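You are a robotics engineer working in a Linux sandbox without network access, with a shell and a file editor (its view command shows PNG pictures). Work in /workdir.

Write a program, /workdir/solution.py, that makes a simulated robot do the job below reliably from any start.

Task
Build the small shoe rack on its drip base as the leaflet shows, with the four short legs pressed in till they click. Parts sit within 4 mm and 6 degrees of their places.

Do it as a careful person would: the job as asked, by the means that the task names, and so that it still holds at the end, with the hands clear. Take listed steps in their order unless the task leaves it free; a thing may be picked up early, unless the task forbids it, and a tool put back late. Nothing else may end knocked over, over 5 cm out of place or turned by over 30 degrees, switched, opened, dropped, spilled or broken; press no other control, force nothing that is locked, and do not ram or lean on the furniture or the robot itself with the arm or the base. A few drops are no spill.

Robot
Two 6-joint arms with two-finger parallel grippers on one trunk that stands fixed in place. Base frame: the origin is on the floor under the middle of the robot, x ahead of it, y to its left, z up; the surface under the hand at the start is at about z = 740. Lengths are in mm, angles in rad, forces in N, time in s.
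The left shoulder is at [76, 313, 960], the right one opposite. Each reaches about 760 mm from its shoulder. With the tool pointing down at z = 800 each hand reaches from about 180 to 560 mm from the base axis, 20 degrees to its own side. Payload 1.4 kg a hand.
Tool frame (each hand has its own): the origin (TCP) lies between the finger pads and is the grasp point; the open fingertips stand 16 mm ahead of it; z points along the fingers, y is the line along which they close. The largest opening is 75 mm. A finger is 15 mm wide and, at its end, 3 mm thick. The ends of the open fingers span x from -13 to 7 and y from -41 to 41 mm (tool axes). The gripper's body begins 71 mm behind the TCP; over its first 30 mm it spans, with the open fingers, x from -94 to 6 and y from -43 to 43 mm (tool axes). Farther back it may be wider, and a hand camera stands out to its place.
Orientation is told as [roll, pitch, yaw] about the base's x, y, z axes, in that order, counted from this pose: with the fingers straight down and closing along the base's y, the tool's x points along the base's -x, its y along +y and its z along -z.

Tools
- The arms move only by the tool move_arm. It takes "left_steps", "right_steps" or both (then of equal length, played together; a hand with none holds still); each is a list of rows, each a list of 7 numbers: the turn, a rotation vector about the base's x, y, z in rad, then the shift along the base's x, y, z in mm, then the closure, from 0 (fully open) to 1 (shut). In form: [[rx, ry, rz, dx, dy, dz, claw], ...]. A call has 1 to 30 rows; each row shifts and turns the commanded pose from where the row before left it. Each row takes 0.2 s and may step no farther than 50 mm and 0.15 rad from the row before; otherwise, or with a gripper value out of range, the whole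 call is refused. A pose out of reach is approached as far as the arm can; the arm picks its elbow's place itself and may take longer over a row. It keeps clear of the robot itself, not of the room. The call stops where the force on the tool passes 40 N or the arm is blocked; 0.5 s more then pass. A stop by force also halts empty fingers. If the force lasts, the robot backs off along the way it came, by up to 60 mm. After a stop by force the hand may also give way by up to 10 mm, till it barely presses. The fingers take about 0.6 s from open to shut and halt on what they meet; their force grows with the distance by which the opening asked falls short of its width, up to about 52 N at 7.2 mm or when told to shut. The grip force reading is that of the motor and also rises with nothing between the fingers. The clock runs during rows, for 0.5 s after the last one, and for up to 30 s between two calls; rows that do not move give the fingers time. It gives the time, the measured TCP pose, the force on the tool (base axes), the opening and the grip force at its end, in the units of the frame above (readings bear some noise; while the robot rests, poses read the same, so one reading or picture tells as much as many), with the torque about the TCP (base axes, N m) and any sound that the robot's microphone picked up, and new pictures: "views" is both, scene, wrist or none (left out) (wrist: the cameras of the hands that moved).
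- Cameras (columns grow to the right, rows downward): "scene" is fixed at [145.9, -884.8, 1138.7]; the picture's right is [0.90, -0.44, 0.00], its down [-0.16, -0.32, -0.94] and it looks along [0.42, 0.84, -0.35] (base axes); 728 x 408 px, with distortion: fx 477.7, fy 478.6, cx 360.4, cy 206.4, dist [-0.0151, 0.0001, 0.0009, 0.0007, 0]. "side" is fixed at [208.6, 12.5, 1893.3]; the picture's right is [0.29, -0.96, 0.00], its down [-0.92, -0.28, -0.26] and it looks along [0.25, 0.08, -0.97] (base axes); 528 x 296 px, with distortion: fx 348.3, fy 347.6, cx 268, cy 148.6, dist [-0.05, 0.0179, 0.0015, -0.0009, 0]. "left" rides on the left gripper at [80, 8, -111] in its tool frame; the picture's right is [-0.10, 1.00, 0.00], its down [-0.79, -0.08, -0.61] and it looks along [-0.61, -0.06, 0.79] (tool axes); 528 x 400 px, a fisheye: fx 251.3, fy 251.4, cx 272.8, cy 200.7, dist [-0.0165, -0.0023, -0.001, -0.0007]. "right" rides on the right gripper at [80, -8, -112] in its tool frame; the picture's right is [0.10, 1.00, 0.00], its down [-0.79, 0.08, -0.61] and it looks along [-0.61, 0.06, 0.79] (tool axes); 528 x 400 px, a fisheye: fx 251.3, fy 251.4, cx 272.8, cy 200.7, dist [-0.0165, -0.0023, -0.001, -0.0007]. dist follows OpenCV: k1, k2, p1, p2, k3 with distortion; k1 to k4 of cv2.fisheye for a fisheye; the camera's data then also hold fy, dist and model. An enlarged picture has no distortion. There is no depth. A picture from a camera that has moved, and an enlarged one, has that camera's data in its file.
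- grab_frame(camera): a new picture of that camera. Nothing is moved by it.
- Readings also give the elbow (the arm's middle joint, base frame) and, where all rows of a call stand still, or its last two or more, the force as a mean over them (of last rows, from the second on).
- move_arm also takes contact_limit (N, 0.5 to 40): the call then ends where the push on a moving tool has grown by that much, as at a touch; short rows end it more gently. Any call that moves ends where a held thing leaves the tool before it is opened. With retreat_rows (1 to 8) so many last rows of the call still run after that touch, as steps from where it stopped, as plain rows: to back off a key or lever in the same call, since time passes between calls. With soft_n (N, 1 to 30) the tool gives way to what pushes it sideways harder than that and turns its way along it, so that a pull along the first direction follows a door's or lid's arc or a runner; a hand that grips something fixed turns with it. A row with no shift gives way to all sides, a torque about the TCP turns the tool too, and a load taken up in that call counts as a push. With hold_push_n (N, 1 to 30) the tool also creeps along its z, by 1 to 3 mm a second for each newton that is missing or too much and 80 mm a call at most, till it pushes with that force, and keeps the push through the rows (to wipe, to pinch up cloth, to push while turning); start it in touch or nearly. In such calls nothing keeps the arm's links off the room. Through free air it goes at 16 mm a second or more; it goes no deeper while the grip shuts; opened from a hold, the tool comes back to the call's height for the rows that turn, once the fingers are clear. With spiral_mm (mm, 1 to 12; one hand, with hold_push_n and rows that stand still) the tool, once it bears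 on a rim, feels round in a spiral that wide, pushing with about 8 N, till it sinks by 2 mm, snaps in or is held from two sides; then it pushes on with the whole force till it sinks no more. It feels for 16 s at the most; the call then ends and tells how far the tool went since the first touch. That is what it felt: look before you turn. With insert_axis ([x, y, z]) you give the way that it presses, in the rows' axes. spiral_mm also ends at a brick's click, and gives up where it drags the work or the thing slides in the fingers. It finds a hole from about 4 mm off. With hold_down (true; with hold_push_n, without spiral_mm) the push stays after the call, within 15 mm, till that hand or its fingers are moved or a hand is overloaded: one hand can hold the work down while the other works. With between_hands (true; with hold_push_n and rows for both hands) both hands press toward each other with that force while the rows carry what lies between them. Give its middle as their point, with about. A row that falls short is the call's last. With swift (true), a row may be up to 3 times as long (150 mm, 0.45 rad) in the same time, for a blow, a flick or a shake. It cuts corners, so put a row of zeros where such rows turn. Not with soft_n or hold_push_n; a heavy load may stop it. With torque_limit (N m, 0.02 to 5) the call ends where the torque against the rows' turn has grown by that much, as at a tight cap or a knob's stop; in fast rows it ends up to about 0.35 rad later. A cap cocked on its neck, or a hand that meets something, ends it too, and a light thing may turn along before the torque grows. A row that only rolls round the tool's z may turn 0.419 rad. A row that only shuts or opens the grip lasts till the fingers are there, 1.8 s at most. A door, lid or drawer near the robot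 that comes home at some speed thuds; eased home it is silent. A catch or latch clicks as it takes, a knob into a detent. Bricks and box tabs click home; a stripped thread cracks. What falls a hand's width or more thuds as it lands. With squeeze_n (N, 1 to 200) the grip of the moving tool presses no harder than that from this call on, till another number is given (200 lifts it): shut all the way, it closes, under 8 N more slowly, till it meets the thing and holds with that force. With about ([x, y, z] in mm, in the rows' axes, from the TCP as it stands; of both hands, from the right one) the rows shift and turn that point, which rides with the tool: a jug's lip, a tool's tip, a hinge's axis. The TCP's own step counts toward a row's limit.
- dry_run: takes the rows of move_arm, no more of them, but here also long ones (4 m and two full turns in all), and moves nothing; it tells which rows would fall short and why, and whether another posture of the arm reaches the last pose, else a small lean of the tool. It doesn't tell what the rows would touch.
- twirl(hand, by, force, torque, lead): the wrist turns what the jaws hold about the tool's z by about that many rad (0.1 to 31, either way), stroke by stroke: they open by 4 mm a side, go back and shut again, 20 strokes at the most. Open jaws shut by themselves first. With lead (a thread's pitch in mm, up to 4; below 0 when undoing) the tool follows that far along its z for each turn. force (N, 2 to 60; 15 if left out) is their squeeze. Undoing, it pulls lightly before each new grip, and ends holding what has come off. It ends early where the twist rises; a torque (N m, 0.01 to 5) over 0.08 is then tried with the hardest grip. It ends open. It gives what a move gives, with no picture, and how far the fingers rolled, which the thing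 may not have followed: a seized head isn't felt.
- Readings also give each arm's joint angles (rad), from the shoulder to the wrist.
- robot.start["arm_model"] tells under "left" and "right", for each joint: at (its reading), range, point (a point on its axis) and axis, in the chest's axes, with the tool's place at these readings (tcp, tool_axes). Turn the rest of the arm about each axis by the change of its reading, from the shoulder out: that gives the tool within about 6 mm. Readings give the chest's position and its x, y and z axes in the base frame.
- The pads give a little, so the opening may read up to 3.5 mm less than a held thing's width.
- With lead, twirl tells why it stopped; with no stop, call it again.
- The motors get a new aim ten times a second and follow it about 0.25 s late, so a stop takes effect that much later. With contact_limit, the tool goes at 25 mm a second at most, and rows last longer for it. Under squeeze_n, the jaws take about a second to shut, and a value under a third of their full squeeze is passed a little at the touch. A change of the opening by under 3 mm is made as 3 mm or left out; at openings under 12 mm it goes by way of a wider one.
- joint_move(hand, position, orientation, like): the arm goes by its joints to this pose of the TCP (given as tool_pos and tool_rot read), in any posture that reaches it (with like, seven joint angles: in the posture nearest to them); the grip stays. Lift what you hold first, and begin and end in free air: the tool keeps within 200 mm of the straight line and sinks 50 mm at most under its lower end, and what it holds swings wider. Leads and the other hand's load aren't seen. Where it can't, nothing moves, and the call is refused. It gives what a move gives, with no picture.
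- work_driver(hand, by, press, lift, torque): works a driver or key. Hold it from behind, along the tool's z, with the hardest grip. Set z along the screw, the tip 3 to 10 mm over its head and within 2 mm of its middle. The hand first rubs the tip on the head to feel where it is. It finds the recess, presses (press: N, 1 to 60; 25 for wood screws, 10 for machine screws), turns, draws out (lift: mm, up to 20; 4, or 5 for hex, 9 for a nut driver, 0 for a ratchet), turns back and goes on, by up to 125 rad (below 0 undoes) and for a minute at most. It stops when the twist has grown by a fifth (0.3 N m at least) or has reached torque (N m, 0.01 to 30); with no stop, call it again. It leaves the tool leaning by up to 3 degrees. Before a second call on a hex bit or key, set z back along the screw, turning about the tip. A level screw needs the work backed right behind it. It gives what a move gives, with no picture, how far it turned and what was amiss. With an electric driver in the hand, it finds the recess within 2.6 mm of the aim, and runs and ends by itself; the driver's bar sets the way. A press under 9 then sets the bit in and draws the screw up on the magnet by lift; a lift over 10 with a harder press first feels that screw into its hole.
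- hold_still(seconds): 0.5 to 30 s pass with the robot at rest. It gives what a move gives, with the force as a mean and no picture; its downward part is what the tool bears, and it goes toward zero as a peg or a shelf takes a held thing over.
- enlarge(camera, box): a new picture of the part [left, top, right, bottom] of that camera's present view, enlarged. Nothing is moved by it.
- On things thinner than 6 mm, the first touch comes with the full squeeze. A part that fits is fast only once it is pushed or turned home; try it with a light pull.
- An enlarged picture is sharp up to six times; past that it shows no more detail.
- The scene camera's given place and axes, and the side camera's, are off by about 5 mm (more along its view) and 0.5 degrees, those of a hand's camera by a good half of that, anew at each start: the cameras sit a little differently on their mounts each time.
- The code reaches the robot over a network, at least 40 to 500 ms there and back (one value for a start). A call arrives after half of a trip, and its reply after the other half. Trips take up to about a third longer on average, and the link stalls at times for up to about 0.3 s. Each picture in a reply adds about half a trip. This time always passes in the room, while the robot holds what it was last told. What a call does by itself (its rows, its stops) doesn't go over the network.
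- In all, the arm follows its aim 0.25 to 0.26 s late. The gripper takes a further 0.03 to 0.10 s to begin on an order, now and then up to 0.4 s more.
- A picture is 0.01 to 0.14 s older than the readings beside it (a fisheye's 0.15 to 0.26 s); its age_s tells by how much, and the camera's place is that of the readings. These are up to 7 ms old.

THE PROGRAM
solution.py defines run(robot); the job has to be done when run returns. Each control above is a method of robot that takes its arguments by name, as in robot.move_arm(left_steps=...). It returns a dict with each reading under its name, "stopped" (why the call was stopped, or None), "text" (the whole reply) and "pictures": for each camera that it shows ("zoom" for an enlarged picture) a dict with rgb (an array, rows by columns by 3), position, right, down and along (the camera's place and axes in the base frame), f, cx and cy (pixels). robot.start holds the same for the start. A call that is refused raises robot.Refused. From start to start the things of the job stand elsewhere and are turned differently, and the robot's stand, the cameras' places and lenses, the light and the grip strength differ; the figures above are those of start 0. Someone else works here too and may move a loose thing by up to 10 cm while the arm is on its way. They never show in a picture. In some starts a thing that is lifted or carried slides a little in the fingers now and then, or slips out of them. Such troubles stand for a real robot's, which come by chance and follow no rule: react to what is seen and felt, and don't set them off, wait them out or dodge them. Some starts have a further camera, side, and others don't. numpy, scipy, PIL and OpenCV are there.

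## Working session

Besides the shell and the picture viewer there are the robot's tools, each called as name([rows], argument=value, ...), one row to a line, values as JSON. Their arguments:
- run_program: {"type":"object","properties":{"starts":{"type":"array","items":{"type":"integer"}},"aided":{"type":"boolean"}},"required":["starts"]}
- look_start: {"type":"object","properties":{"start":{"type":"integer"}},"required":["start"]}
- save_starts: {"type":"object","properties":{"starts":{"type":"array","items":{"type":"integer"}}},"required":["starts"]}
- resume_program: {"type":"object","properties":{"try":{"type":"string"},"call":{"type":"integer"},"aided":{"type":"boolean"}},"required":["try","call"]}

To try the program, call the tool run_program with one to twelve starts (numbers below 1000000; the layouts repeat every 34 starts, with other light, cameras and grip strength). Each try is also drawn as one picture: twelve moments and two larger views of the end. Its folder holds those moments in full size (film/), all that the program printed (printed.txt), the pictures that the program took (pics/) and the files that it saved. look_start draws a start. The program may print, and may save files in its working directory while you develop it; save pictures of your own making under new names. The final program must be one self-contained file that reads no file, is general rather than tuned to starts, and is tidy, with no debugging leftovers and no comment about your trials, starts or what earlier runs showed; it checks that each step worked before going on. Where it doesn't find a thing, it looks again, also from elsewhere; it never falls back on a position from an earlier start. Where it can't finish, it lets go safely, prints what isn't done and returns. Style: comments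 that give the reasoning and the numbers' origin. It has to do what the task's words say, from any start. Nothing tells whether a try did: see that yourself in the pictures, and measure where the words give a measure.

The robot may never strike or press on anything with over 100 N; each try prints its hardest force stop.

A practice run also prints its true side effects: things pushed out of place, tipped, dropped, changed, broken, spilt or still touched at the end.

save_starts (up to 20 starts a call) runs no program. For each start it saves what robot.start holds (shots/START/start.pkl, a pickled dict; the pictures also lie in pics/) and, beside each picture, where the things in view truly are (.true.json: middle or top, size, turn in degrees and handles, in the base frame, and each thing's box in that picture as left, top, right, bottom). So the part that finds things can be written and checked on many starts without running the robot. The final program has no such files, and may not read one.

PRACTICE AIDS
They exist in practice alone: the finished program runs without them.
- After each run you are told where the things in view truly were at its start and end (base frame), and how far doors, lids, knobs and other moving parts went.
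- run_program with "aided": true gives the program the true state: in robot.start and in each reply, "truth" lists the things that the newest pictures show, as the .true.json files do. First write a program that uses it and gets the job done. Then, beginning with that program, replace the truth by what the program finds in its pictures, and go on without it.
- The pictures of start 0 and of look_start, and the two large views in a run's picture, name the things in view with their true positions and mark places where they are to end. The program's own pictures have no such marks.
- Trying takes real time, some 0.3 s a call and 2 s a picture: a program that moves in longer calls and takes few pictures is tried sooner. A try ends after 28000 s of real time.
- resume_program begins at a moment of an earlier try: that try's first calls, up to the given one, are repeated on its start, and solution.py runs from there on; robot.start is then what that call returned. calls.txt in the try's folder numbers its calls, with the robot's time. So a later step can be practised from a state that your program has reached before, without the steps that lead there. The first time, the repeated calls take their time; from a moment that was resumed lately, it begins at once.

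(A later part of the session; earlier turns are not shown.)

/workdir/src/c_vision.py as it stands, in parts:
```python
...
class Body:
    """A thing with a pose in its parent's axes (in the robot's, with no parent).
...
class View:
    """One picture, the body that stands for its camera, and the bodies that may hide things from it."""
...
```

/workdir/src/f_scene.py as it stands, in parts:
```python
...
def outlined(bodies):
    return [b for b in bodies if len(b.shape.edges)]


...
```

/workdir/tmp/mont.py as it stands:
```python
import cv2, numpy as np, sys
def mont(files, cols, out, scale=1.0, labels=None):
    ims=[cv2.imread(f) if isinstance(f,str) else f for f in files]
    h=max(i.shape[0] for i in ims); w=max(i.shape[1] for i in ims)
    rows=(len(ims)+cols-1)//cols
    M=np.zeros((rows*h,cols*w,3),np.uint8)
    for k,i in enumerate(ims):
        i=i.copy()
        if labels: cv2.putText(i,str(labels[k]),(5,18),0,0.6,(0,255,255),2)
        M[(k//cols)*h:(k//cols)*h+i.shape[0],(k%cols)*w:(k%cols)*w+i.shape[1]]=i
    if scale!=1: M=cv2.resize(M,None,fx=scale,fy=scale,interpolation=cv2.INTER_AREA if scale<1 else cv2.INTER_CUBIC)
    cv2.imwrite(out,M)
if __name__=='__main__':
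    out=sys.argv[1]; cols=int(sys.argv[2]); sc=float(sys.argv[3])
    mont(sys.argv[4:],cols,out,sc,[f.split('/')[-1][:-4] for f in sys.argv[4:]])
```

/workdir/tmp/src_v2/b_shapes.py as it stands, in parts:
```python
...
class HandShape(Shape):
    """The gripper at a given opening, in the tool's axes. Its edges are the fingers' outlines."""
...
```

```bash
cd /workdir && cat src/g_job.py
```

```text
# ------------------------------------------------------------------------------------------------
# The job.
# ------------------------------------------------------------------------------------------------
BASE_SEAT, BAR_DEPTH = 8.0, 20.0
HANDOVER = 3.0  # its cost, beside those of postures and gaps
IN_PADS = spread(2, 0.3, 2, 0.4, 2, 0.4)  # a held part can shift and turn only along the pads
NUDGED = spread(2, 2, 0, 0, 0, 1)         # a thing on the table that is about to be picked from
DEPTH = {"leg": BOSS_TOP - BASE_SEAT, "post": BAR_DEPTH, "handle": BAR_DEPTH, "bar": BAR_DEPTH, "rod": 12.0}
TIPS = {"leg": [[0, 0, 0]], "post": [[0, 0, 0]], "rod": [[0, -SOCKET_X, 0], [0, SOCKET_X, 0]],
        "bar": [[0, -SOCKET_Y, 0], [0, SOCKET_Y, 0]], "handle": [[0, -SOCKET_Y, 0], [0, SOCKET_Y, 0]]}
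PLAY = {"leg": spread(0.2, 0.2, 0.5, 0.7, 0.7, 0), "post": spread(0.6, 0.6, 0.5, 1.5, 1.5, 0),
        "bar": spread(1.5, 1.5, 0.7, 0.7, 1.5, 0.7), "rod": spread(1, 2, 0.7, 0.3, 0, 0.3),
        "handle": spread(1.5, 1.5, 0.7, 0.7, 2, 0.7)}
# A rod has only 2 mm of play at each end. So it comes down with one end low and 5 mm short of its wall,
# slides up to that wall, and only then is its other end lowered.
SLANT = pose(rot_x(-3 * DEG))
WAY_IN = {kind: [shift(0, 0, depth + 8), shift(0, 0, depth - 9)] for kind, depth in DEPTH.items()}
WAY_IN["rod"] = [shift(0, -5, 28) @ SLANT, shift(0, -5, 12) @ SLANT, shift(0, 2.5, 12) @ SLANT, shift(0, 2, 4)]


class Missing(Trouble):
    def __init__(self, body):
        super().__init__(f"the {body.kind} isn't where it was")
        self.body = body


class Slot:
    """A place in the rack. It follows the parts that carry it, as they were last seen."""

    def __init__(self, kind, base, x, y, under=()):
        self.kind, self.base, self.x, self.y, self.under, self.part = kind, base, x, y, under, None

    @property
    def carriers(self):
        return [slot.part for slot in self.under]

    def pose(self):
        base, under = self.base.pose, [slot.part.pose if slot.part else slot.pose() for slot in self.under]
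        if self.kind == "leg":
            return base @ shift(self.x, self.y, BASE_SEAT)
        if self.kind in ("post", "handle"):
            y = self.y * np.sign(under[0][:3, 1] @ base[:3, 1])
            return pose(rot_z(yaw_of(under[0])), apply(under[0], [0, y, BAR_HEIGHT - BAR_DEPTH]))
        if self.kind == "bar":  # its pockets face the middle
            tops = [T[:3, 3] + T[:3, 2] * (LEG if slot.kind == "leg" else POST) for T, slot in zip(under, self.under)]
            ends, along = np.array(tops) - BAR_DEPTH * EZ, -np.sign(self.x) * base[:3, 1]
        else:
            ends = np.array([apply(T, [0, self.y * np.sign(T[:3, 1] @ base[:3, 1]), POCKET_FLOOR + ROD_R]) for T in under])
            along = base[:3, 0]
        along = (ends[1] - ends[0]) * np.sign((ends[1] - ends[0]) @ along)
        return pose(rot_z(np.arctan2(-along[0], along[1])), ends.mean(0))


def rack_slots(base):
    """All places, as the leaflet's steps 2 to 8."""
    ends, sides = (-SOCKET_X, SOCKET_X), (-SOCKET_Y, SOCKET_Y)
    pegs = [Slot("leg", base, x, y) for x in ends for y in sides]
    steps = [pegs]
    for tier in range(2):
        bars = [Slot("bar", base, x, 0, [peg for peg in pegs if peg.x == x]) for x in ends]
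        rods = [Slot("rod", base, 0, y, bars) for y in (-POCKET_PITCH, 0, POCKET_PITCH)]
        pegs = [Slot("post", base, bar.x, y, [bar]) for bar in bars for y in sides]
        steps += [bars, rods, [Slot("handle", base, bar.x, 0, [bar]) for bar in bars] if tier else pegs]
    return steps


class Job(Table):
    steps = ()

    def stand_off(self, arm, T):
        """The nearest pose above or behind T that is well clear of all things, with a free line to T."""
        balls, other, results = hand_balls(max(arm.opening, arm.width)), self.other(arm), []
        for direction in (EZ, -T[:3, 2], unit(EZ - T[:3, 2]), unit(-T[:3, 2] * [1, 1, 0] + 0.2 * EZ)):
            line = np.array([shift(*(d * direction)) @ T for d in range(0, 121, 8)])
            gaps = clearance(placed(line, balls), self.obstacles(), other.balls(other.q[None])[0])
            cost = posture_cost(arm.calibration.joints(line))
            for k in range(3, len(line)):
                results.append((cost[k] - min(gaps[1:k].min(), 6) - min(gaps[k], 15) / 2 + 0.1 * k, len(results), line[k]))
        return min(results)[2]

    # -- picking ---------------------------------------------------------------------------------
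    def grasp(self, arm, part, twin, grip):
        kind, other, root = part.kind, self.other(arm), part.chain()[-1]
        arm.set_opening(WIDTH[kind] + 2 * MARGIN)
        T = part.pose @ twin @ grip
        if other.held is part:
            self.go(arm, T @ shift(0, 0, -45))
            shares = self.look([arm], [other.hand])
        else:
            self.go(arm, self.stand_off(arm, T))
            root.sigma = np.maximum(root.sigma, NUDGED * (root is not self.base))
            shares = self.look([arm], list(dict.fromkeys([root, part])), lambda: [part.corners()] * (kind == "bar"))
        if shares.get(part, 0) < GONE - 0.05:
            raise Missing(part)
        T = part.pose @ twin @ grip
        arm.line(T, step=6)
        arm.settle(T, within=1.2)
        arm.set_opening(0)
        if abs(arm.width - WIDTH[kind] + 1.5) > 3.5:
            arm.set_opening(WIDTH[kind] + 2 * MARGIN)
            raise Trouble(f"the fingers missed the {kind}")
        slip = untwist(inv(arm.pose) @ part.pose @ twin @ grip) * [1, 0, 1, 0, 1, 0]
        arm.grip.put(arm.hand, twist(slip), IN_PADS)
        part.put(arm.grip, inv(grip), np.zeros(6))
        arm.held, other.held = part, None

    def let_go(self, arm, parent, place, sigma):
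        """Opens the fingers on a part that is supported at `place`, and takes the hand away."""
        part = arm.held
        arm.relax()
        arm.held = None
        part.put(parent, place if parent is None else inv(parent.pose) @ place, sigma)
        arm.set_opening(WIDTH[part.kind] + 2 * MARGIN)
        arm.line(self.stand_off(arm, arm.pose), step=6)

    def pick(self, arm, part, twin, grip):
        self.park(self.other(arm))
        self.grasp(arm, part, twin, grip)
        arm.line(raised(arm.pose, LIFT[part.kind]), step=5)

    def hand_over(self, giver, meeting, twin, grip):
        part, taker = giver.held, self.other(giver)
        self.go(giver, meeting)
        self.grasp(taker, part, twin, grip)
        giver.set_opening(WIDTH[part.kind] + 2 * MARGIN)
        giver.line(giver.pose @ shift(0, 0, -45))
        self.park(giver)

    # -- placing ---------------------------------------------------------------------------------
    def watch(self, arm, points, past):
        """A camera can't tell distance well, so the other arm comes to look at the points from across
        this one's line of sight. Returns the arms that look."""
        watcher, blind = self.other(arm), unit((points - arm.eye.pose[:3, 3]) * [1, 1, 0])

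        def worth(eyes):
            rays = points - eyes[:, None]
            across, steep = abs(np.cross(unit(rays * [1, 1, 0]), blind)[..., 2]), -unit(rays)[..., 2]
            return ((0.2 + across) * np.clip(steep / 0.35, 0, 1) * np.clip((0.95 - steep) / 0.25, 0.3, 1)
                    / np.maximum(norm(rays), 200) * np.clip(cdist(eyes, past).min(1, keepdims=True) / 80, 0.1, 1))

        for _ in range(3):
            total, T = self.lookout(watcher, points, worth, 0.7)
            past.append((T @ watcher.eye.rel)[:3, 3])
            if total > 0 and self.route(watcher, T, 0) is not None:
                self.go(watcher, T, opening=0)
                return [arm, watcher]
        return [arm]

    def insert(self, arm, slot, twin):
        """Brings the held part into its slot, such that it has the pose slot.pose() @ twin there."""
        part, kind, past = arm.held, slot.kind, [np.zeros(3)]
        tips, way_in = np.array(TIPS[kind], float), WAY_IN[kind]

        def tool(place):
            return slot.pose() @ place @ twin @ inv(arm.grip.rel @ part.rel)

        def offsets():
            return apply(inv(slot.pose()) @ part.pose @ inv(twin), tips) - tips

        def ends():
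            return [apply(slot.pose(), tip + [[0, 0, DEPTH[kind] - 12], [0, 0, DEPTH[kind] + 22]]) for tip in tips]

        self.go(arm, tool(raised(way_in[0], 6)))
        for _ in range(4):
            arm.shake(tool(raised(way_in[0], 6)))
            lookers = self.watch(arm, apply(slot.pose(), tips + [0, 0, DEPTH[kind] + 5]), past)
            for _ in range(3):  # a look that corrects much has started far off, and is checked by another
                before = offsets()
                self.check_hold(arm, self.look(lookers, slot.carriers, ends), slot)
                change = norm((offsets() - before)[:, :2]).max()
                self.note_look(kind, before, offsets())
                arm.line(tool(way_in[0]), step=4)
                arm.settle(tool(way_in[0]), apply(arm.grip.rel @ part.rel @ inv(twin), tips))
                if change < 3:
                    break
            arm.clicked = False
            for place in way_in[1:]:
                arm.line(tool(place), step=2, learn=0)
            if offsets()[:, 2].max() < DEPTH[kind] - 4:
                arm.line(tool(shift(0, 0, -2)), step=3, learn=0)
            for push in (3,) if kind == "rod" else (3, 5, 7):  # wriggling lets the chamfers lead the hand
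                height = offsets()[:, 2].mean()
                arm.shake(tool(shift(0, 0, max(height - 3, 0))), (0, 0, -push), learn=0, size=0.7 if kind == "rod" else 1)
                if offsets()[:, 2].mean() < 1 and height < 3.5:
                    break
            if kind == "leg" and offsets()[0, 2] < 10:
                self.press(arm)
            elif offsets()[:, 2].mean() > 2:
                self.look(lookers, slot.carriers, ends)
            self.note_look('in', offsets(), offsets())
            if arm.clicked if kind == "leg" else offsets()[:, 2].max() < 7:
                break
            arm.relax()
            arm.line(raised(arm.pose, way_in[0][2, 3] + 6 - offsets()[:, 2].mean()), step=4)
        else:
            raise Trouble(f"the {kind} doesn't go in")
        slot.part = part
        self.let_go(arm, self.base, slot.pose(), PLAY[kind])
        if kind != "leg":
            self.verify([slot], lookers, ends)

    def press(self, arm):
        """Pushes a leg home. It clicks at 7 to 15 N; from about 25 N on the arm counts as blocked."""
        for push in (10, 14, 18, 21, 24):
            if not arm.clicked:
                try:
                    arm.line(arm.pose, force=(0, 0, -push), learn=0, rest=3)
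                except Trouble:
                    return

    def check_hold(self, arm, shares, slot):
        if shares.get(arm.held, 1) < GONE - 0.1:
            raise Trouble(f"the {slot.kind} doesn't show in the fingers")
        for body in slot.carriers or [self.base]:
            if shares.get(body, 1) < GONE - 0.1:
                raise Missing(body)

    def verify(self, slots, arms, close=None):
        """Looks whether the parts sit in these slots. One that doesn't is taken as loose again."""
        for slot in slots:
            slot.part.sigma = PLAY[slot.kind] + spread(0, 0, 2, 0.7 * (len(TIPS[slot.kind]) > 1), 0, 0)
        shares = self.look(arms, [slot.part for slot in slots], close)
        for slot in slots:
            part, tips = slot.part, np.array(TIPS[slot.kind], float)
            off = apply(inv(slot.pose()) @ part.pose, tips) - tips
            part.sigma = PLAY[slot.kind]
            self.note_look('PLACED ' + slot.kind + f' {shares.get(part, -1):.2f}', off, off)
            if shares.get(part, 1) < GONE - 0.05 or off[:, 2].max() > 3.5:
                slot.part, part.home = None, part.rel
                raise Trouble(f"the {slot.kind} doesn't sit in its place")

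    def note_look(self, *a):
        pass

    # -- choosing --------------------------------------------------------------------------------
    def loose_parts(self, slot):
        """The parts that may go into a slot. One that is at it already is in the way of any other."""
        used = [s.part for step in self.steps for s in step]
        parts = [b for b in self.obstacles() if b.kind == slot.kind and b not in used]
        return [b for b in parts if b.parent is self.base] or parts

    def fetch(self, slot):
        """Picks up the part that is easiest to bring to the slot. Returns the arm that holds it."""
        kind, (grips, liking), bodies, parts = slot.kind, GRIPS[slot.kind], self.obstacles(), self.loose_parts(slot)
        clear = [b for b in bodies if not (b in parts and b.parent is self.base)]
        there = {arm: reach_table(arm, kind, slot.pose(), grips, clear)[0] + liking for arm in self.arms}
        here = {(arm, part): reach_table(arm, kind, part.pose, grips, bodies) for arm in self.arms for part in parts}
        plans = [(cost[k] + there[arm][k], arm, part, k) for (arm, part), (cost, _) in here.items()
                 for k in [np.argmin(cost + there[arm])]]
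        if min(p[0] for p in plans) > 6 and kind != "bar":
            tried, crowd = set(), crowding(kind)
            for cost, arm, part, k in sorted(((c + liking[k], arm, part, k) for (arm, part), (cost, _) in here.items()
                                              for k, c in enumerate(cost) if np.isfinite(c)), key=lambda p: p[0] + crowd[p[3]]):
                if (arm, k) not in tried and len(tried) < 8:
                    tried.add((arm, k))
                    plans.append((cost + plan_handover(arm, self.other(arm), kind, grips[k], there[self.other(arm)],
                                                       bodies)[0] + HANDOVER, arm, part, k))
        if min(p[0] for p in plans) > 9 and kind == "bar":
            if self.turn_bar(here, there, min(p[0] for p in plans)):
                return self.fetch(slot)
        cost, arm, part, k = min(plans, key=lambda p: p[0])
        self.note(kind, cost, arm.side, grips[k], None)
        if not np.isfinite(cost):
            raise Trouble(f"no hand can bring a {kind} to its place")
        self.pick(arm, part, inv(part.pose) @ here[arm, part][1][k], grips[k])
        return arm

    def fill(self, slot):
        kind, (grips, liking) = slot.kind, GRIPS[slot.kind]
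        arm = next((arm for arm in self.arms if arm.held), None) or self.fetch(slot)
        other, grip, bodies = self.other(arm), inv(arm.held.rel), self.obstacles()
        cost, place = reach_table(arm, kind, slot.pose(), grip[None], bodies)
        if cost[0] > HANDOVER + 1 and kind != "bar":
            plan = plan_handover(arm, other, kind, grip, reach_table(other, kind, slot.pose(), grips, bodies)[0] + liking, bodies)
            if plan[0] + HANDOVER < cost[0]:
                self.note(kind, plan[0], other.side, plan[3], plan[1:])
                self.hand_over(arm, *plan[1:])
                arm, (cost, place) = other, reach_table(other, kind, slot.pose(), plan[3][None], bodies)
        if not np.isfinite(cost[0]):
            raise Trouble(f"the {kind} can't be brought to its place as it is held")
        self.insert(arm, slot, inv(slot.pose()) @ place[0])

    def note(self, *a):
        pass

    def free_spots(self, part, keep_clear=()):
        """Places on the table, well clear of all else, where a bar may be stood."""
        front = min(b.corners()[:, 0].min() for b in self.roots()) + 4  # the table is known to reach this far
        spots = np.array([on_table(x, y, yaw * DEG) for x in np.arange(front, 620, 25) for y in range(-425, 426, 25)
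                          for yaw in range(0, 360, 15)])
        balls = placed(spots, np.array([[0, y, 32, 11] for y in np.linspace(-70, 70, 6)]))
        good = balls[:, :, 0].min(1) >= front
        spots, balls = spots[good], balls[good]
        balls[..., 2] += 0
        bodies = [b for b in self.obstacles(part) if b.parent is None] + list(keep_clear)
        flat = [Body("", block_shape(([*b.shape.low[:2], 0], [*b.shape.high[:2], 100])), None, b.pose) for b in bodies]
        return spots[clearance(balls, flat) > 18]

    def turn_bar(self, here, there, limit):
        """Stands a bar somewhere else, such that a hand can then bring it to its place."""
        grips, liking = GRIPS["bar"]
        results = []
        for part in {part for _, part in here}:
            spots, bodies = self.free_spots(part), self.obstacles(part)

            def rough(arm, costs):
                best = np.argsort(costs)[np.isfinite(np.sort(costs))][:24:2]
                if not len(best):
                    return np.full(len(spots), np.inf)
                return (posture_cost(inverse(spots[:, None] @ grips[best], arm.side)) + costs[best]).min(1)

            total = (np.min([rough(arm, here[arm, part][0] + liking) for arm in self.arms], 0)
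                     + np.min([rough(arm, there[arm]) for arm in self.arms], 0))
            for k in np.argsort(total)[:60:6]:
                if np.isfinite(total[k]):
                    at = {arm: reach_table(arm, "bar", spots[k], grips, bodies)[0] for arm in self.arms}
                    after = min((at[arm] + there[arm]).min() for arm in self.arms)
                    for arm in self.arms:
                        first = here[arm, part][0] + liking + at[arm]
                        if after < limit - 2:
                            results.append((first.min() + after, arm, part, first.argmin(), spots[k]))
        cost, arm, part, k, spot = min(results, key=lambda r: r[0], default=(np.inf,) * 5)
        if not np.isfinite(cost):
            return False
        self.note("turn bar", cost, arm.side, grips[k], spot)
        self.pick(arm, part, np.eye(4), grips[k])
        self.stand(arm, spot)
        return True

    def stand(self, arm, spot):
        part = arm.held

        def tool(height):
            return raised(spot, height) @ inv(arm.grip.rel @ part.rel)

        self.go(arm, tool(36))
        self.look([arm])
        arm.line(tool(6), step=5)
        arm.settle(tool(6), within=2)
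        arm.line(tool(-3), step=2.5, learn=0)
        self.let_go(arm, None, on_table(*part.pose[:2, 3], yaw_of(part.pose)), NUDGED)
        self.look([arm], [part])

    # -- the whole -------------------------------------------------------------------------------
    def recover(self, trouble):
        """Brings both arms into free air after a step went wrong, and seeks what has gone missing."""
        for arm in self.arms:
            arm.relax()
            if arm.held and arm.width < WIDTH[arm.held.kind] - 5:
                trouble, part, arm.held = Missing(arm.held), arm.held, None
                part.put(None, part.pose, NEW)
            if clearance(arm.balls(arm.q[None]), self.obstacles())[0] < 6:
                arm.line(raised(arm.pose, 30) if arm.held else self.stand_off(arm, arm.pose), step=5)
        if isinstance(trouble, Missing):
            root = trouble.body.chain()[-1]
            if root.kind in ("bar", "holder", "rest"):
                family, T = self.family(root), root.pose
                self.things = [b for b in self.things if b not in family]
                self.seek([family], T[:2, 3], 80)

    def build(self):
        self.steps = self.steps or rack_slots(self.base)
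        for step in self.steps:
            for slot in sorted(step, key=lambda s: -s.pose()[0, 3]):
                for attempt in range(6):
                    try:
                        if slot.part is None:
                            self.fill(slot)
                        break
                    except Trouble as trouble:
                        print("TROUBLE", trouble)
                        self.recover(trouble)
                else:
                    raise Trouble(f"a {slot.kind} isn't in its place")
        for arm in self.arms:
            self.park(arm)
```

```bash
cd /workdir && for f in dbg.py wrap.py hooks.py stub_job.py paper.py t20.py t21.py t22.py lay.py; do echo "#### $f"; cat dev/$f; done
```

```text
#### dbg.py
import sys,glob,pickle,time,os
sys.path[:0]=['/workdir/tmp']
for _f in sorted(glob.glob('/workdir/src/[a-z]_*.py')): exec(compile(open(_f).read(),_f,'exec'))
from mont import mont
np.set_printoptions(precision=2,suppress=True,linewidth=170)
D6=np.array([1,1,1,1/DEG,1/DEG,1/DEG])
def overlay(view,bodies,scale=2,gamma=0.7):
    im=cv2.resize((255*(view.lens['rgb']/255.)**gamma).astype(np.uint8)[:,:,::-1],None,fx=scale,fy=scale,interpolation=cv2.INTER_CUBIC)
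    bodies=[b for b in bodies if len(b.shape.edges)]
    if not bodies: return im
    s=Samples(view,bodies)
    for u,k in zip(s.pixels,s.owner): cv2.circle(im,tuple(((u*scale+(scale-1)/2)*16).astype(int)),14,[(0,0,255),(0,255,0),(255,0,255),(0,255,255),(255,255,0),(255,0,0)][k%6],-1,cv2.LINE_AA,4)
    return im
#### wrap.py
from dbg import *
import json, traceback
def truth_things(s):
    T={}
    for f in glob.glob(f'/workdir/shots/{s%34}/pics/*.true.json'):
        for t in json.load(open(f))['things']: T[(t['name'],tuple(t['centre']))]=t
    T=list(T.values());B=[];mk=lambda k,p,T,sg=None:B.append(Body(k,SHAPES[k],p,T,sg)) or B[-1]
    get=lambda n:[t for t in T if t['name']==n]
    t=get('drip base')[0];mk('base',None,on_table(*t['centre'][:2],t['yaw']*DEG),STANDING)
    for t in get('side bar'): mk('bar',None,on_table(*t['centre'][:2],t['yaw']*DEG),STANDING)
    P=np.array([t['centre'][:2] for t in get('long post')]);h=np.array(get('hoop handle')[0]['centre'][:2]);d=unit(P.mean(0)-h)
    H=mk('holder',None,on_table(*(P.mean(0)-90*d),np.arctan2(d[1],d[0])),STANDING);mk('leaflet',None,H.pose)
    for y in np.linspace(-70,70,4):
        mk('leg',H,shift(-90,y,6),spread(.3,.3,0,1,1,0));mk('post',H,shift(90,y,6),spread(.3,.3,0,1,1,0))
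    for x in (-35,30): mk('handle',H,shift(x,0,6),spread(.5,.5,0,0,1,.3))
    R=get('shelf rod');c=np.mean([t['centre'] for t in R],0);rest=mk('rest',None,on_table(*c[:2],R[0]['yaw']*DEG+np.pi/2),STANDING)
    for k in range(6): mk('rod',rest,shift((k-2.5)*38,0,23),spread(.5,1.5,0,0,0,.1))
    return B
def init_truth(job,s):
    job.things=truth_things(s);job.base=job.things[0]
def gdesc(g):
    return f'{g[:3,3].round(0)} z{g[:3,2].round(2)}'
Job.note=lambda self,k,c,side,g,h:print(f'== {k} cost {c:.1f} {side} {gdesc(g)}', '' if h is None else (f'HANDOVER {gdesc(h[0])} {gdesc(h[2])}' if isinstance(h,tuple) and h else f'-> {h[:2,3].round(0)} {yaw_of(h)/DEG:.0f}' if not isinstance(h,tuple) else 'NONE'),flush=True)
Job.note_look=lambda self,k,a,b:print('    *',k,*[str(x.round(1)) for x in a],*(['->']+[str(x.round(1)) for x in b])*(not np.allclose(a,b)),flush=True)
#### hooks.py
import os
os.environ['OMP_NUM_THREADS']=os.environ['OPENBLAS_NUM_THREADS']='1'
from wrap import *
import re
cv2.setNumThreads(1)
S=dict(n=0,calls=0,t=0,pics=0)
class Spy:
    def __init__(s,r): s.r=r;s.start=r.start;s.Refused=r.Refused
    def __getattr__(s,k):
        def f(**kw):
            S['calls']+=1;r=getattr(s.r,k)(**kw);S['pics']+=len(r.get('pictures') or {})
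            if 'time' in r: S['t']=r['time']
            odd=[l for l in r['text'].split('\n') if not re.match(r'(time|left|right|chest|stops so|truth|picture|\s*$)',l)]
            if odd and k=='move_arm': print(f"   [{S['calls']}] !!",' | '.join(odd)[:400])
            return r
        return f
def hook(cls,name):
    def deco(g):
        f=getattr(cls,name);setattr(cls,name,lambda self,*a,**k:g(f,self,*a,**k))
    return deco
V=[]
@hook(Table,'picture')
def _(f,self,arm,points=None):
    v=f(self,arm,points);V.append(v);return v
def fmt(v): return '['+' '.join(f'{x:.1f}' for x in v)+']'
def record(self,**more):
    S['n']+=1;os.makedirs('ov',exist_ok=True);idx={b:i for i,b in enumerate(self.things)}
    pickle.dump(dict(arms=[dict(side=a.side,hand=a.pose,eye=a.eye.rel,width=a.width,q=a.q,held=idx.get(a.held),grip=a.grip.rel,sigma=a.hand.sigma,looks=list(a.calibration.looks)) for a in self.arms],
        things=[(b.kind,b.pose,idx.get(b.parent),b.sigma) for b in self.things],pics=[(int(v.eye is self.arms[1].eye),{**v.lens,'rgb':cv2.imencode('.png',v.lens['rgb'])[1]}) for v in V],**more),open(f"ov/{S['n']:03d}.pkl",'wb'))
    for i,v in enumerate(V): cv2.imwrite(f"ov/{S['n']:03d}_{i}.jpg",overlay(v,self.things,1.5 if v.model else 1.1),[cv2.IMWRITE_JPEG_QUALITY,90])
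    V.clear()
@hook(Table,'look')
def _(f,self,arms,focus=(),*a,**k):
    P=[x.pose.copy() for x in arms];before={b:b.pose.copy() for b in list(focus)+[self.base]};t0=time.process_time()
    r=f(self,arms,focus,*a,**k);n=len(V);record(self,before=P)
    print(f"  [{S['calls']}] look{S['n']} x{n}",*[x.side[0]+fmt(way(T,x.pose)*D6) for x,T in zip(arms,P)],' '.join(f"{b.kind}:{r.get(b,-1):.2f}{fmt(untwist(inv(T)@b.pose)*D6)}" for b,T in before.items()),
          *[f"held {r.get(x.held,-1):.2f}{fmt(untwist(x.grip.rel)*D6)}" for x in self.arms if x.held],f'{time.process_time()-t0:.1f}s',flush=True)
    return r
@hook(Table,'go_look')
def _(f,self,*a,**k):
    arm=f(self,*a,**k);S['P']=arm.pose.copy();return arm
@hook(Table,'fit')
def _(f,self,arms,*a,**k):
    r=f(self,arms,*a,**k);P=S.pop('P',None)
    if P is not None:
        record(self,before=[P]);print(f"  [{S['calls']}] scout{S['n']}",arms[0].side[0],fmt(way(P,arms[0].pose)*D6),'known',[b.kind for b in self.roots()],f'cpu {time.process_time():.0f}',flush=True)
    return r
@hook(Table,'confirm')
def _(f,self,family,T,*a):
    print('  lead',family[0].kind,T[:2,3].round(),f'{yaw_of(T)/DEG:.0f}');return f(self,family,T,*a)
Table.note_find=lambda self,b,score,hit,total,worst:print(f"      find {b.kind} {score if isinstance(score,str) else round(float(score),2)} {b.pose[:2,3].round()} {yaw_of(b.pose)/DEG:.0f} hit {hit:.0f}/{total:.0f} worst {worst:.2f}")
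def compare(job):
    T=[b for b in truth_things(start_number()) if b.parent is None]
    for b in job.things:
        if b.parent is None and b.kind in('base','bar','holder','rest'):
            t=min((t for t in T if t.kind==b.kind),key=lambda t:norm(t.pose[:3,3]-b.pose[:3,3]));print('   vs truth',b.kind,fmt((b.pose-t.pose)[:2,3]),f'{wrap(yaw_of(b.pose)-yaw_of(t.pose),np.pi if b.kind in("base","rest") else 2*np.pi)/DEG:.1f}')
@hook(Arm,'line')
def _(f,self,T,*a,**k):
    f(self,T,*a,**k);r=self.reply
    print(f"    [{S['calls']}] line {self.side[0]}",fmt(T[:3,3]),'err',fmt(way(T,self.pose)*D6),'F',np.round(r[self.side+'_ft_force'],0),k.get('force',''))
@hook(Arm,'shake')
def _(f,self,T,*a,**k):
    f(self,T,*a,**k);r=self.reply
    print(f"    [{S['calls']}] shake {self.side[0]}",fmt(T[:3,3]),'err',fmt(way(T,self.pose)*D6),'F',np.round(r[self.side+'_ft_force'],0),a)
@hook(Arm,'set_opening')
def _(f,self,o):
    P=self.pose.copy();f(self,o);print(f"    [{S['calls']}] open {self.side[0]} {o:.0f} -> {self.width}",fmt(way(P,self.pose)*D6))
@hook(Table,'go')
def _(f,self,arm,T,*a,**k):
    f(self,arm,T,*a,**k);print(f"    [{S['calls']}] go {arm.side[0]}",fmt(T[:3,3]),'err',fmt(way(T,arm.pose)*D6),'q',arm.q,'t',S['t'])
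def start_number(): return int(os.getcwd().split('start')[-1])
def checkpoint(job):
    os.makedirs('ck',exist_ok=True)
    r=job.robot;keep=[(a,a.reply,a.view) for a in job.arms];job.__dict__.pop('views',None);lo=job.lookouts
    job.robot=job.lookouts=None
    for a in job.arms: a.robot=None;a.reply={k:x for k,x in a.reply.items() if k!='pictures'};a.view=View(a.view.lens,a.eye)
    pickle.dump((job,S),open(f"ck/{S['calls']:04d}_{S['t']:.1f}.pkl",'wb'))
    job.robot=r;job.lookouts=lo
    for a,rep,v in keep: a.robot=r;a.reply=rep;a.view=v
    print(f"CHECKPOINT call {S['calls']} t {S['t']} pics {S['pics']} cpu {time.process_time():.0f}",flush=True)
def restore(robot):
    t=robot.start['time']
    if not t: return None
    f=sorted(glob.glob(f'/workdir/runs/*_start{start_number()}/ck/*_{t:.1f}.pkl'))[-1];print('RESTORE',f)
    job,s=pickle.load(open(f,'rb'));S.update(s);job.robot=Spy(robot);job.lookouts={a:lookouts(a.side) for a in job.arms}
    for a in job.arms: a.robot=job.robot
    for b in job.things:
        if b.kind in SHAPES: b.shape=SHAPES[b.kind]
    return job
@hook(Job,'fill')
def _(f,self,*a,**k):
    checkpoint(self);return f(self,*a,**k)
#### stub_job.py
import sys;sys.path.insert(0,'/workdir/dev')
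from hooks import *
def run(robot):
    try:
        job=restore(robot)
        if job is None:
            job=Job(Spy(robot));init_truth(job,start_number())
            for arm in job.arms: job.look(arm)
        job.build();msg='DONE'
    except Exception as e: traceback.print_exc(file=sys.stdout);msg=repr(e)
    print(' '*2600+msg)
#### paper.py
from wrap import *
class Fake:
    Refused=KeyError
    def __init__(s,start):
        s.start=pickle.load(open(f'/workdir/shots/{start}/start.pkl','rb'));s.r={k:v for k,v in s.start.items() if k!='pictures'};s.T={h:read_pose(s.r,h) for h in SIDE};s.t=0;s.n=0
    def move_arm(s,**kw):
        for h in SIDE:
            for row in kw.get(h+'_steps',[]):
                s.T[h]=moved(s.T[h],np.r_[row[3:6],row[:3]]);s.t+=.2;w=75.5*(1-row[6])
                s.r[h+'_grip_width']=w if w>1 else max(getattr(s,'last',{}).get(h,0)-2*MARGIN-1,0)
                if w>1: s.last={**getattr(s,'last',{}),h:w}
            s.r[h+'_tool_pos']=s.T[h][:3,3].copy();s.r[h+'_tool_rot']=Rotation.from_matrix(s.T[h][:3,:3]@DOWN).as_euler('xyz')
        s.t+=.7;s.n+=1
        return dict(s.r)
Arm.FRICTION=np.zeros(6);Arm.STIFFNESS=np.full(6,1e12)
Job.look=lambda self,arm,focus=(),close=():{b:1 for b in self.things}
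W=[]
def insert(self,arm,slot,twin):
    part=arm.held;tool=lambda P:slot.pose()@P@twin@inv(arm.grip.rel@part.rel);kind=slot.kind
    self.go(arm,tool(raised(WAY_IN[kind][0],6)));pts=apply(slot.pose(),np.array(TIPS[kind])+[0,0,DEPTH[kind]+5])
    L=self.watch(arm,pts,[np.zeros(3)]);w=L[-1];r=pts-w.eye.pose[:3,3]
    seen=~hidden(w.eye.pose[:3,3],pts,self.screens(w,w.hand)())&(np.array([off_axis(w,p[None]) for p in pts])<.8)
    W.append(f"{kind[0]}:"+('-' if len(L)<2 else '/'.join(f"{n:.0f}@{np.arcsin(a)/DEG:.0f}" if v else 'x' for v,n,a in zip(seen,norm(r)/10,abs(np.cross(unit(r*[1,1,0]),unit((pts-arm.eye.pose[:3,3])*[1,1,0]))[:,2])))))
    arm.line(tool(np.eye(4)));slot.part=part;self.let_go(arm,slot.base,slot.pose(),PLAY[slot.kind])
Job.insert=insert
def rec(self,t): raise t
Job.recover=rec
if __name__=='__main__':
    starts=[int(a) for a in sys.argv[1:]] or range(34)
    for s in starts:
        costs=[]
        if len(starts)>2: Job.note=lambda self,k,c,side,g,h:costs.append(f"{k[0]}{side[0].upper()}{'*' if h is not None else ''}{c:.0f}")
        R=Fake(s);job=Job(R);init_truth(job,s);t0=time.time()
        try: job.build();res='ok'
        except Trouble as e: res=str(e)
        print(s,' '.join(costs),res,f'{time.time()-t0:.0f}s sim {R.t:.0f} calls {R.n}',flush=True);print('      ',*W) if os.environ.get('W') else 0;W.clear()
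#### t20.py
from hooks import *
# offline: sightings in recorded views
d=sys.argv[1];s=int(d.split('start')[-1]);st=pickle.load(open(f'/workdir/shots/{s%34}/start.pkl','rb'))
recs=[pickle.load(open(f,'rb')) for f in sorted(glob.glob(f'/workdir/runs/{d}/ov/*.pkl'))];cur={}
class R:
    start=st
    def grab_frame(self,camera):
        p=cur['r']['pics'][0][1];return dict(pictures={camera:{**p,'rgb':cv2.imdecode(p['rgb'],1)}})
job=Job(R());W=kit()
for r in recs[:int(sys.argv[2])]:
    cur['r']=r;arm=job.arms[r['pics'][0][0]]
    for a,x in zip(job.arms,r['arms']): a.q=x['q'];a.width=x['width'];a.hand.shape=HandShape(a.width);a.eye.rel=x['eye'];a.reckon()
    arm.view=job.picture(arm);P=arm.pose.copy()
    if not (arm.calibration.looks or job.anchor(arm)): continue
    job.orient(arm);job.fit([arm],[arm],[arm.view],[]);print('view',arm.side,fmt(way(P,arm.pose)*D6))
    nf=Table.note_find;Table.note_find=lambda *a:0
    for fam in W[:3]:
        t0=time.time();f=job.sightings(arm.view,fam,WHOLE_TABLE);print('  ',fam[0].kind,f'{time.time()-t0:.1f}s',*[f'{w:.2f}/{c:.2f}{"*" if ok else ""}{T[:2,3].round()}{yaw_of(T)/DEG:.0f}' for w,c,ok,T in f])
    Table.note_find=nf
print(*[f'{b.kind}{b.pose[:2,3].round()}{yaw_of(b.pose)/DEG:.0f}' for b in truth_things(s) if b.parent is None])
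#### t21.py
from wrap import *
import json
# top views with the modelled leaflet block
out=[]
for s in map(int,sys.argv[2:]):
    st=pickle.load(open(f'/workdir/shots/{s}/start.pkl','rb'));p=st['pictures'][sys.argv[1]] if sys.argv[1] in st['pictures'] else None
    if p is None: continue
    K=np.array([[p['f'],0,p['cx']],[0,p.get('fy',p['f']),p['cy']],[0,0,1]]);R=np.array([p['right'],p['down'],p['along']]);t=-R@np.array(p['position'])
    pr=lambda X:cv2.projectPoints(np.array(X,float),cv2.Rodrigues(R)[0],t,K,np.array(p['dist'],float))[0][:,0]
    im=cv2.resize(p['rgb'][:,:,::-1],None,fx=1,fy=1)
    L=[b for b in truth_things(s) if b.kind=='leaflet'][0]
    for lo,hi in L.shape.boxes:
        for z in (lo[2],hi[2]): cv2.polylines(im,[pr(apply(L.pose,[[lo[0],lo[1],z],[hi[0],lo[1],z],[hi[0],hi[1],z],[lo[0],hi[1],z]])).astype(np.int32)],True,(0,0,255),1)
    c=pr([[560,150,760]])[0].astype(int);im=cv2.copyMakeBorder(im,200,200,200,200,0)[c[1]+200-110:c[1]+200+90,c[0]+200-160:c[0]+200+160]
    im=np.ascontiguousarray(im);cv2.putText(im,str(s),(3,16),0,0.6,(0,0,255),2);out.append(im)
mont(out,5,'/workdir/tmp/a.png')
#### t22.py
from wrap import *
from scipy.optimize import least_squares
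def proj(p,X):
    K=np.array([[p['f'],0,p['cx']],[0,p.get('fy',p['f']),p['cy']],[0,0,1]]);R=np.array([p['right'],p['down'],p['along']]);t=-R@np.array(p['position'])
    return cv2.projectPoints(np.array(X,float),cv2.Rodrigues(R)[0],t,K,np.array(p['dist'],float))[0][:,0]
P={s:pickle.load(open(f'/workdir/shots/{s}/start.pkl','rb'))['pictures'] for s in (8,26)}
obs=[(8,'side','TL',720,345),(8,'side','TR',470,395),(8,'side','BR',432,326),(8,'side','BL',640,294),(8,'scene','TL',39,215),(8,'scene','TR',349,170),(8,'scene','BL',164,505),(8,'scene','F',59,455),
(26,'side','TL',130,91),(26,'side','TR',291,51),(26,'side','BR',315,143),(26,'side','BL',177,183),(26,'scene','BL',381,201),(26,'scene','BR',490,255)]
def res(x):
    W,dx,dz,f=x[:4];C=dict(TL=[dx,W/2,dz],TR=[dx,-W/2,dz],BL=[0,W/2,2],BR=[0,-W/2,2],F=[f,W/2,1]);r=[]
    for s,c,k,u,v in obs:
        T=on_table(*x[4:7]) if s==8 else on_table(*x[7:10]);r.append(proj(P[s][c],apply(T,[C[k]]))[0]-(np.array([u,v])+.5)/1.4+.5)
    return np.ravel(r)
r=least_squares(res,[380,120,250,100,620,400,0,620,350,0]);print(r.x,np.abs(r.fun).max())
#### lay.py
from wrap import *
def draw(B,s='',sc=0.3,extra=()):
    im=np.full((int(800*sc),int(1300*sc),3),255,np.uint8)
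    P=lambda p:(np.array([(650-p[...,1])*sc,(900-p[...,0])*sc]).T).astype(np.int32)
    for h in SIDE:
        for r in (490,610,690): cv2.circle(im,tuple(P(arm_foot(h)).tolist()),int(r*sc),(255,200,200) if h=='left' else (200,230,200),1)
    for b in list(B)+list(extra):
        lo,hi=b.shape.low,b.shape.high
        c=apply(b.pose,[[lo[0],lo[1],0],[hi[0],lo[1],0],[hi[0],hi[1],0],[lo[0],hi[1],0]])
        col={'base':(160,80,0),'bar':(0,0,0),'holder':(0,120,200)}.get(b.kind,(100,100,100))
        if b in extra: col=(255,0,255)
        cv2.polylines(im,[P(c)],True,col,1)
        if b.kind=='bar': cv2.line(im,*map(tuple,P(apply(b.pose,[[0,0,0],[30,0,0]])).tolist()),(0,0,255),2)
    cv2.putText(im,str(s),(3,16),0,0.6,(0,0,0),1);cv2.rectangle(im,(0,0),im.shape[1::-1],(0,0,0))
    return im
if __name__=='__main__':
    mont([draw(truth_things(s),s,0.25) for s in range(34)],6,'/workdir/tmp/a.png')
```

```bash
cd /workdir && ls runs/023_start8/ov runs/023_start26/ov | head -80; python3 tmp/mont.py tmp/a.png 4 0.5 $(ls runs/023_start8/ov/*_0.jpg | head -8) $(ls runs/023_start26/ov/*_0.jpg | head -8)
```

```text
runs/023_start26/ov:
001.pkl
001_0.jpg
002.pkl
002_0.jpg
003.pkl
003_0.jpg
004.pkl
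004_0.jpg
005.pkl
005_0.jpg
006.pkl
006_0.jpg
007.pkl
007_0.jpg
008.pkl
008_0.jpg
009.pkl
009_0.jpg
010.pkl
010_0.jpg
011.pkl
011_0.jpg
012.pkl
012_0.jpg
013.pkl
013_0.jpg
014.pkl
014_0.jpg
014_1.jpg
014_2.jpg
014_3.jpg

runs/023_start8/ov:
001.pkl
001_0.jpg
002.pkl
002_0.jpg
003.pkl
003_0.jpg
004.pkl
004_0.jpg
005.pkl
005_0.jpg
006.pkl
006_0.jpg
007.pkl
007_0.jpg
008.pkl
008_0.jpg
009.pkl
009_0.jpg
010.pkl
010_0.jpg
011.pkl
011_0.jpg
012.pkl
012_0.jpg
013.pkl
013_0.jpg
014.pkl
014_0.jpg
015.pkl
015_0.jpg
016.pkl
016_0.jpg
017.pkl
017_0.jpg
018.pkl
018_0.jpg
```

View /workdir/tmp/a.png

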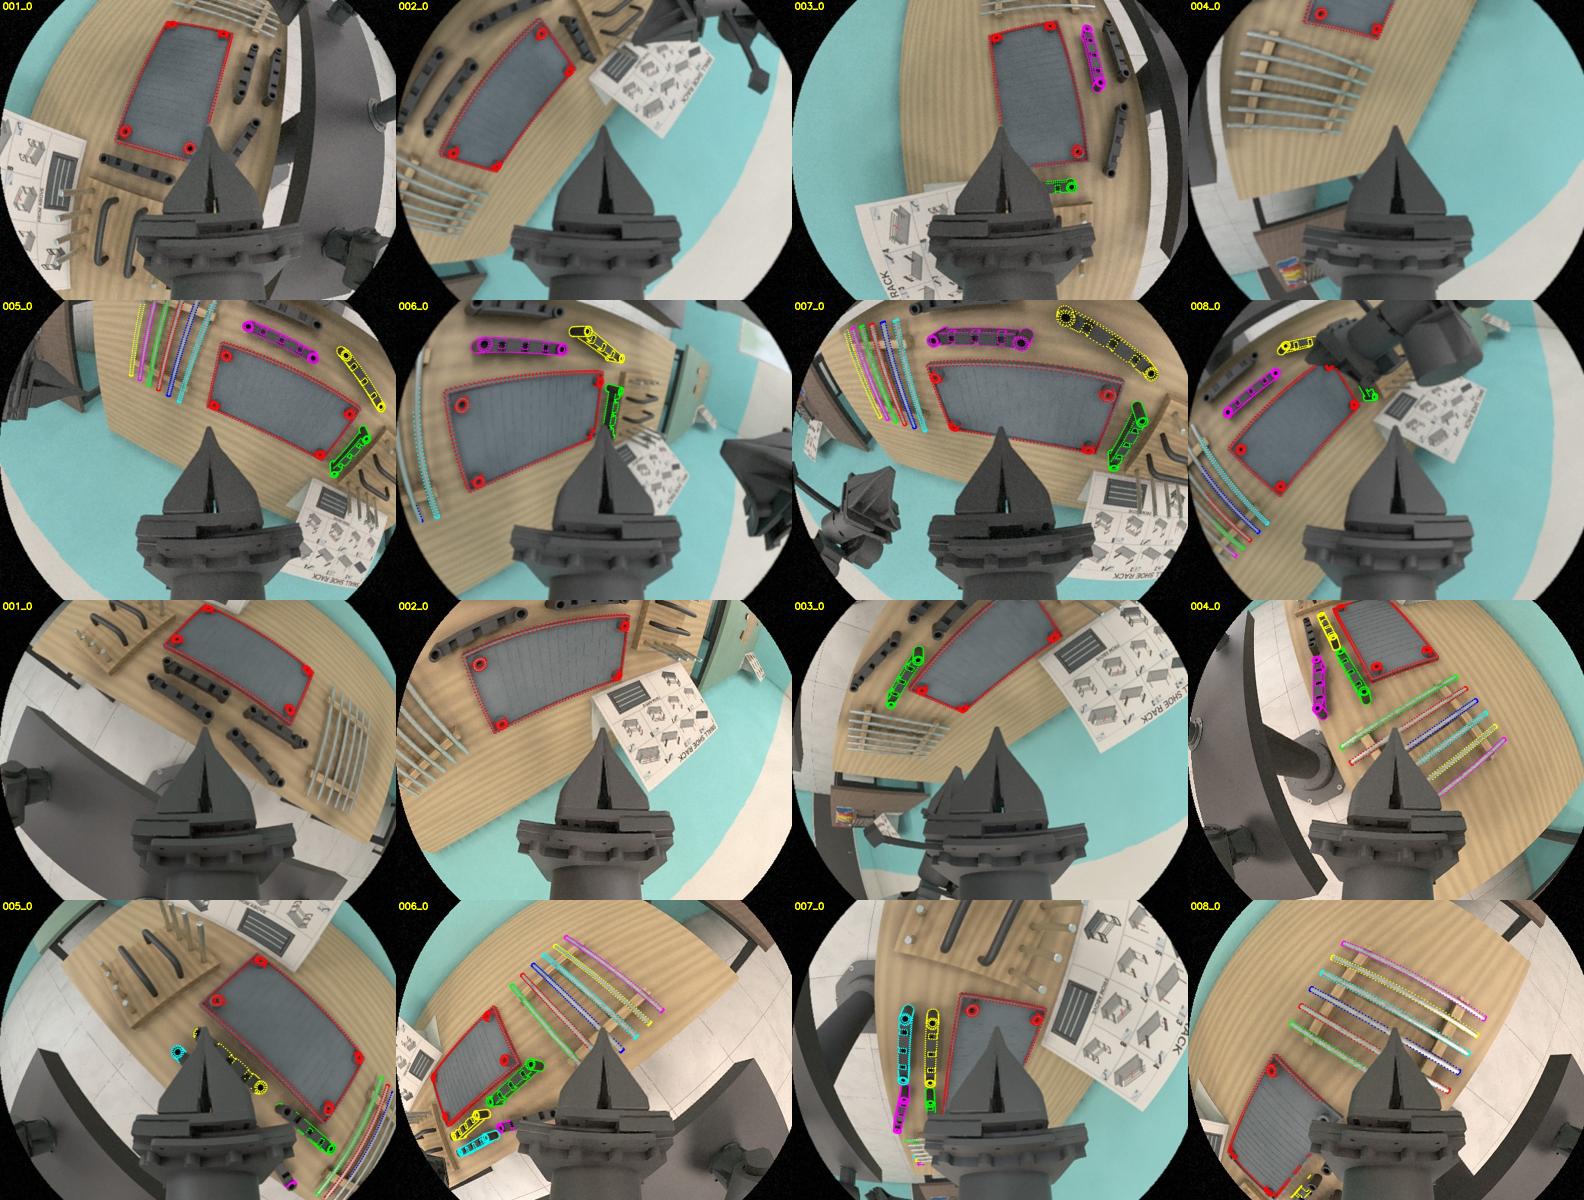

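```bash
cd /workdir && cat > dev/t23.py <<'EOF'
from wrap import *
def load(d):
    out=[]
    for f in sorted(glob.glob(f'/workdir/runs/{d}/ov/*.pkl')):
        r=pickle.load(open(f,'rb'));k,p=r['pics'][0]
        if p.get('model')!='fisheye': continue
        a=r['arms'][k];hand=Body('hand',HandShape(a['width']),None,a['hand']);eye=Body('eye',None,hand,a['eye'])
        things=[Body(kind,SHAPES[kind],None,T) for kind,T,_,_ in r['things'] if kind in SHAPES and kind!='leaflet']
        out.append(View({**p,'rgb':cv2.imdecode(p['rgb'],1)},eye,lambda h=hand,t=things:[h]+outlined(t)))
    return out
if __name__=='__main__':
    V=load(sys.argv[1]);ims=[]
    for i in map(int,sys.argv[2:]):
        ims.append(cv2.resize(V[i].lens['rgb'][:,:,::-1],None,fx=1.5,fy=1.5,interpolation=cv2.INTER_CUBIC))
    mont(ims,2,'/workdir/tmp/a.png')
EOF
export OMP_NUM_THREADS=1 OPENBLAS_NUM_THREADS=1; python3 dev/t23.py 023_start26 1 2 4 6; cat tmp/mont.py
```

```text
import cv2, numpy as np, sys
def mont(files, cols, out, scale=1.0, labels=None):
    ims=[cv2.imread(f) if isinstance(f,str) else f for f in files]
    h=max(i.shape[0] for i in ims); w=max(i.shape[1] for i in ims)
    rows=(len(ims)+cols-1)//cols
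    M=np.zeros((rows*h,cols*w,3),np.uint8)
    for k,i in enumerate(ims):
        i=i.copy()
        if labels: cv2.putText(i,str(labels[k]),(5,18),0,0.6,(0,255,255),2)
        M[(k//cols)*h:(k//cols)*h+i.shape[0],(k%cols)*w:(k%cols)*w+i.shape[1]]=i
    if scale!=1: M=cv2.resize(M,None,fx=scale,fy=scale,interpolation=cv2.INTER_AREA if scale<1 else cv2.INTER_CUBIC)
    cv2.imwrite(out,M)
if __name__=='__main__':
    out=sys.argv[1]; cols=int(sys.argv[2]); sc=float(sys.argv[3])
    mont(sys.argv[4:],cols,out,sc,[f.split('/')[-1][:-4] for f in sys.argv[4:]])
```

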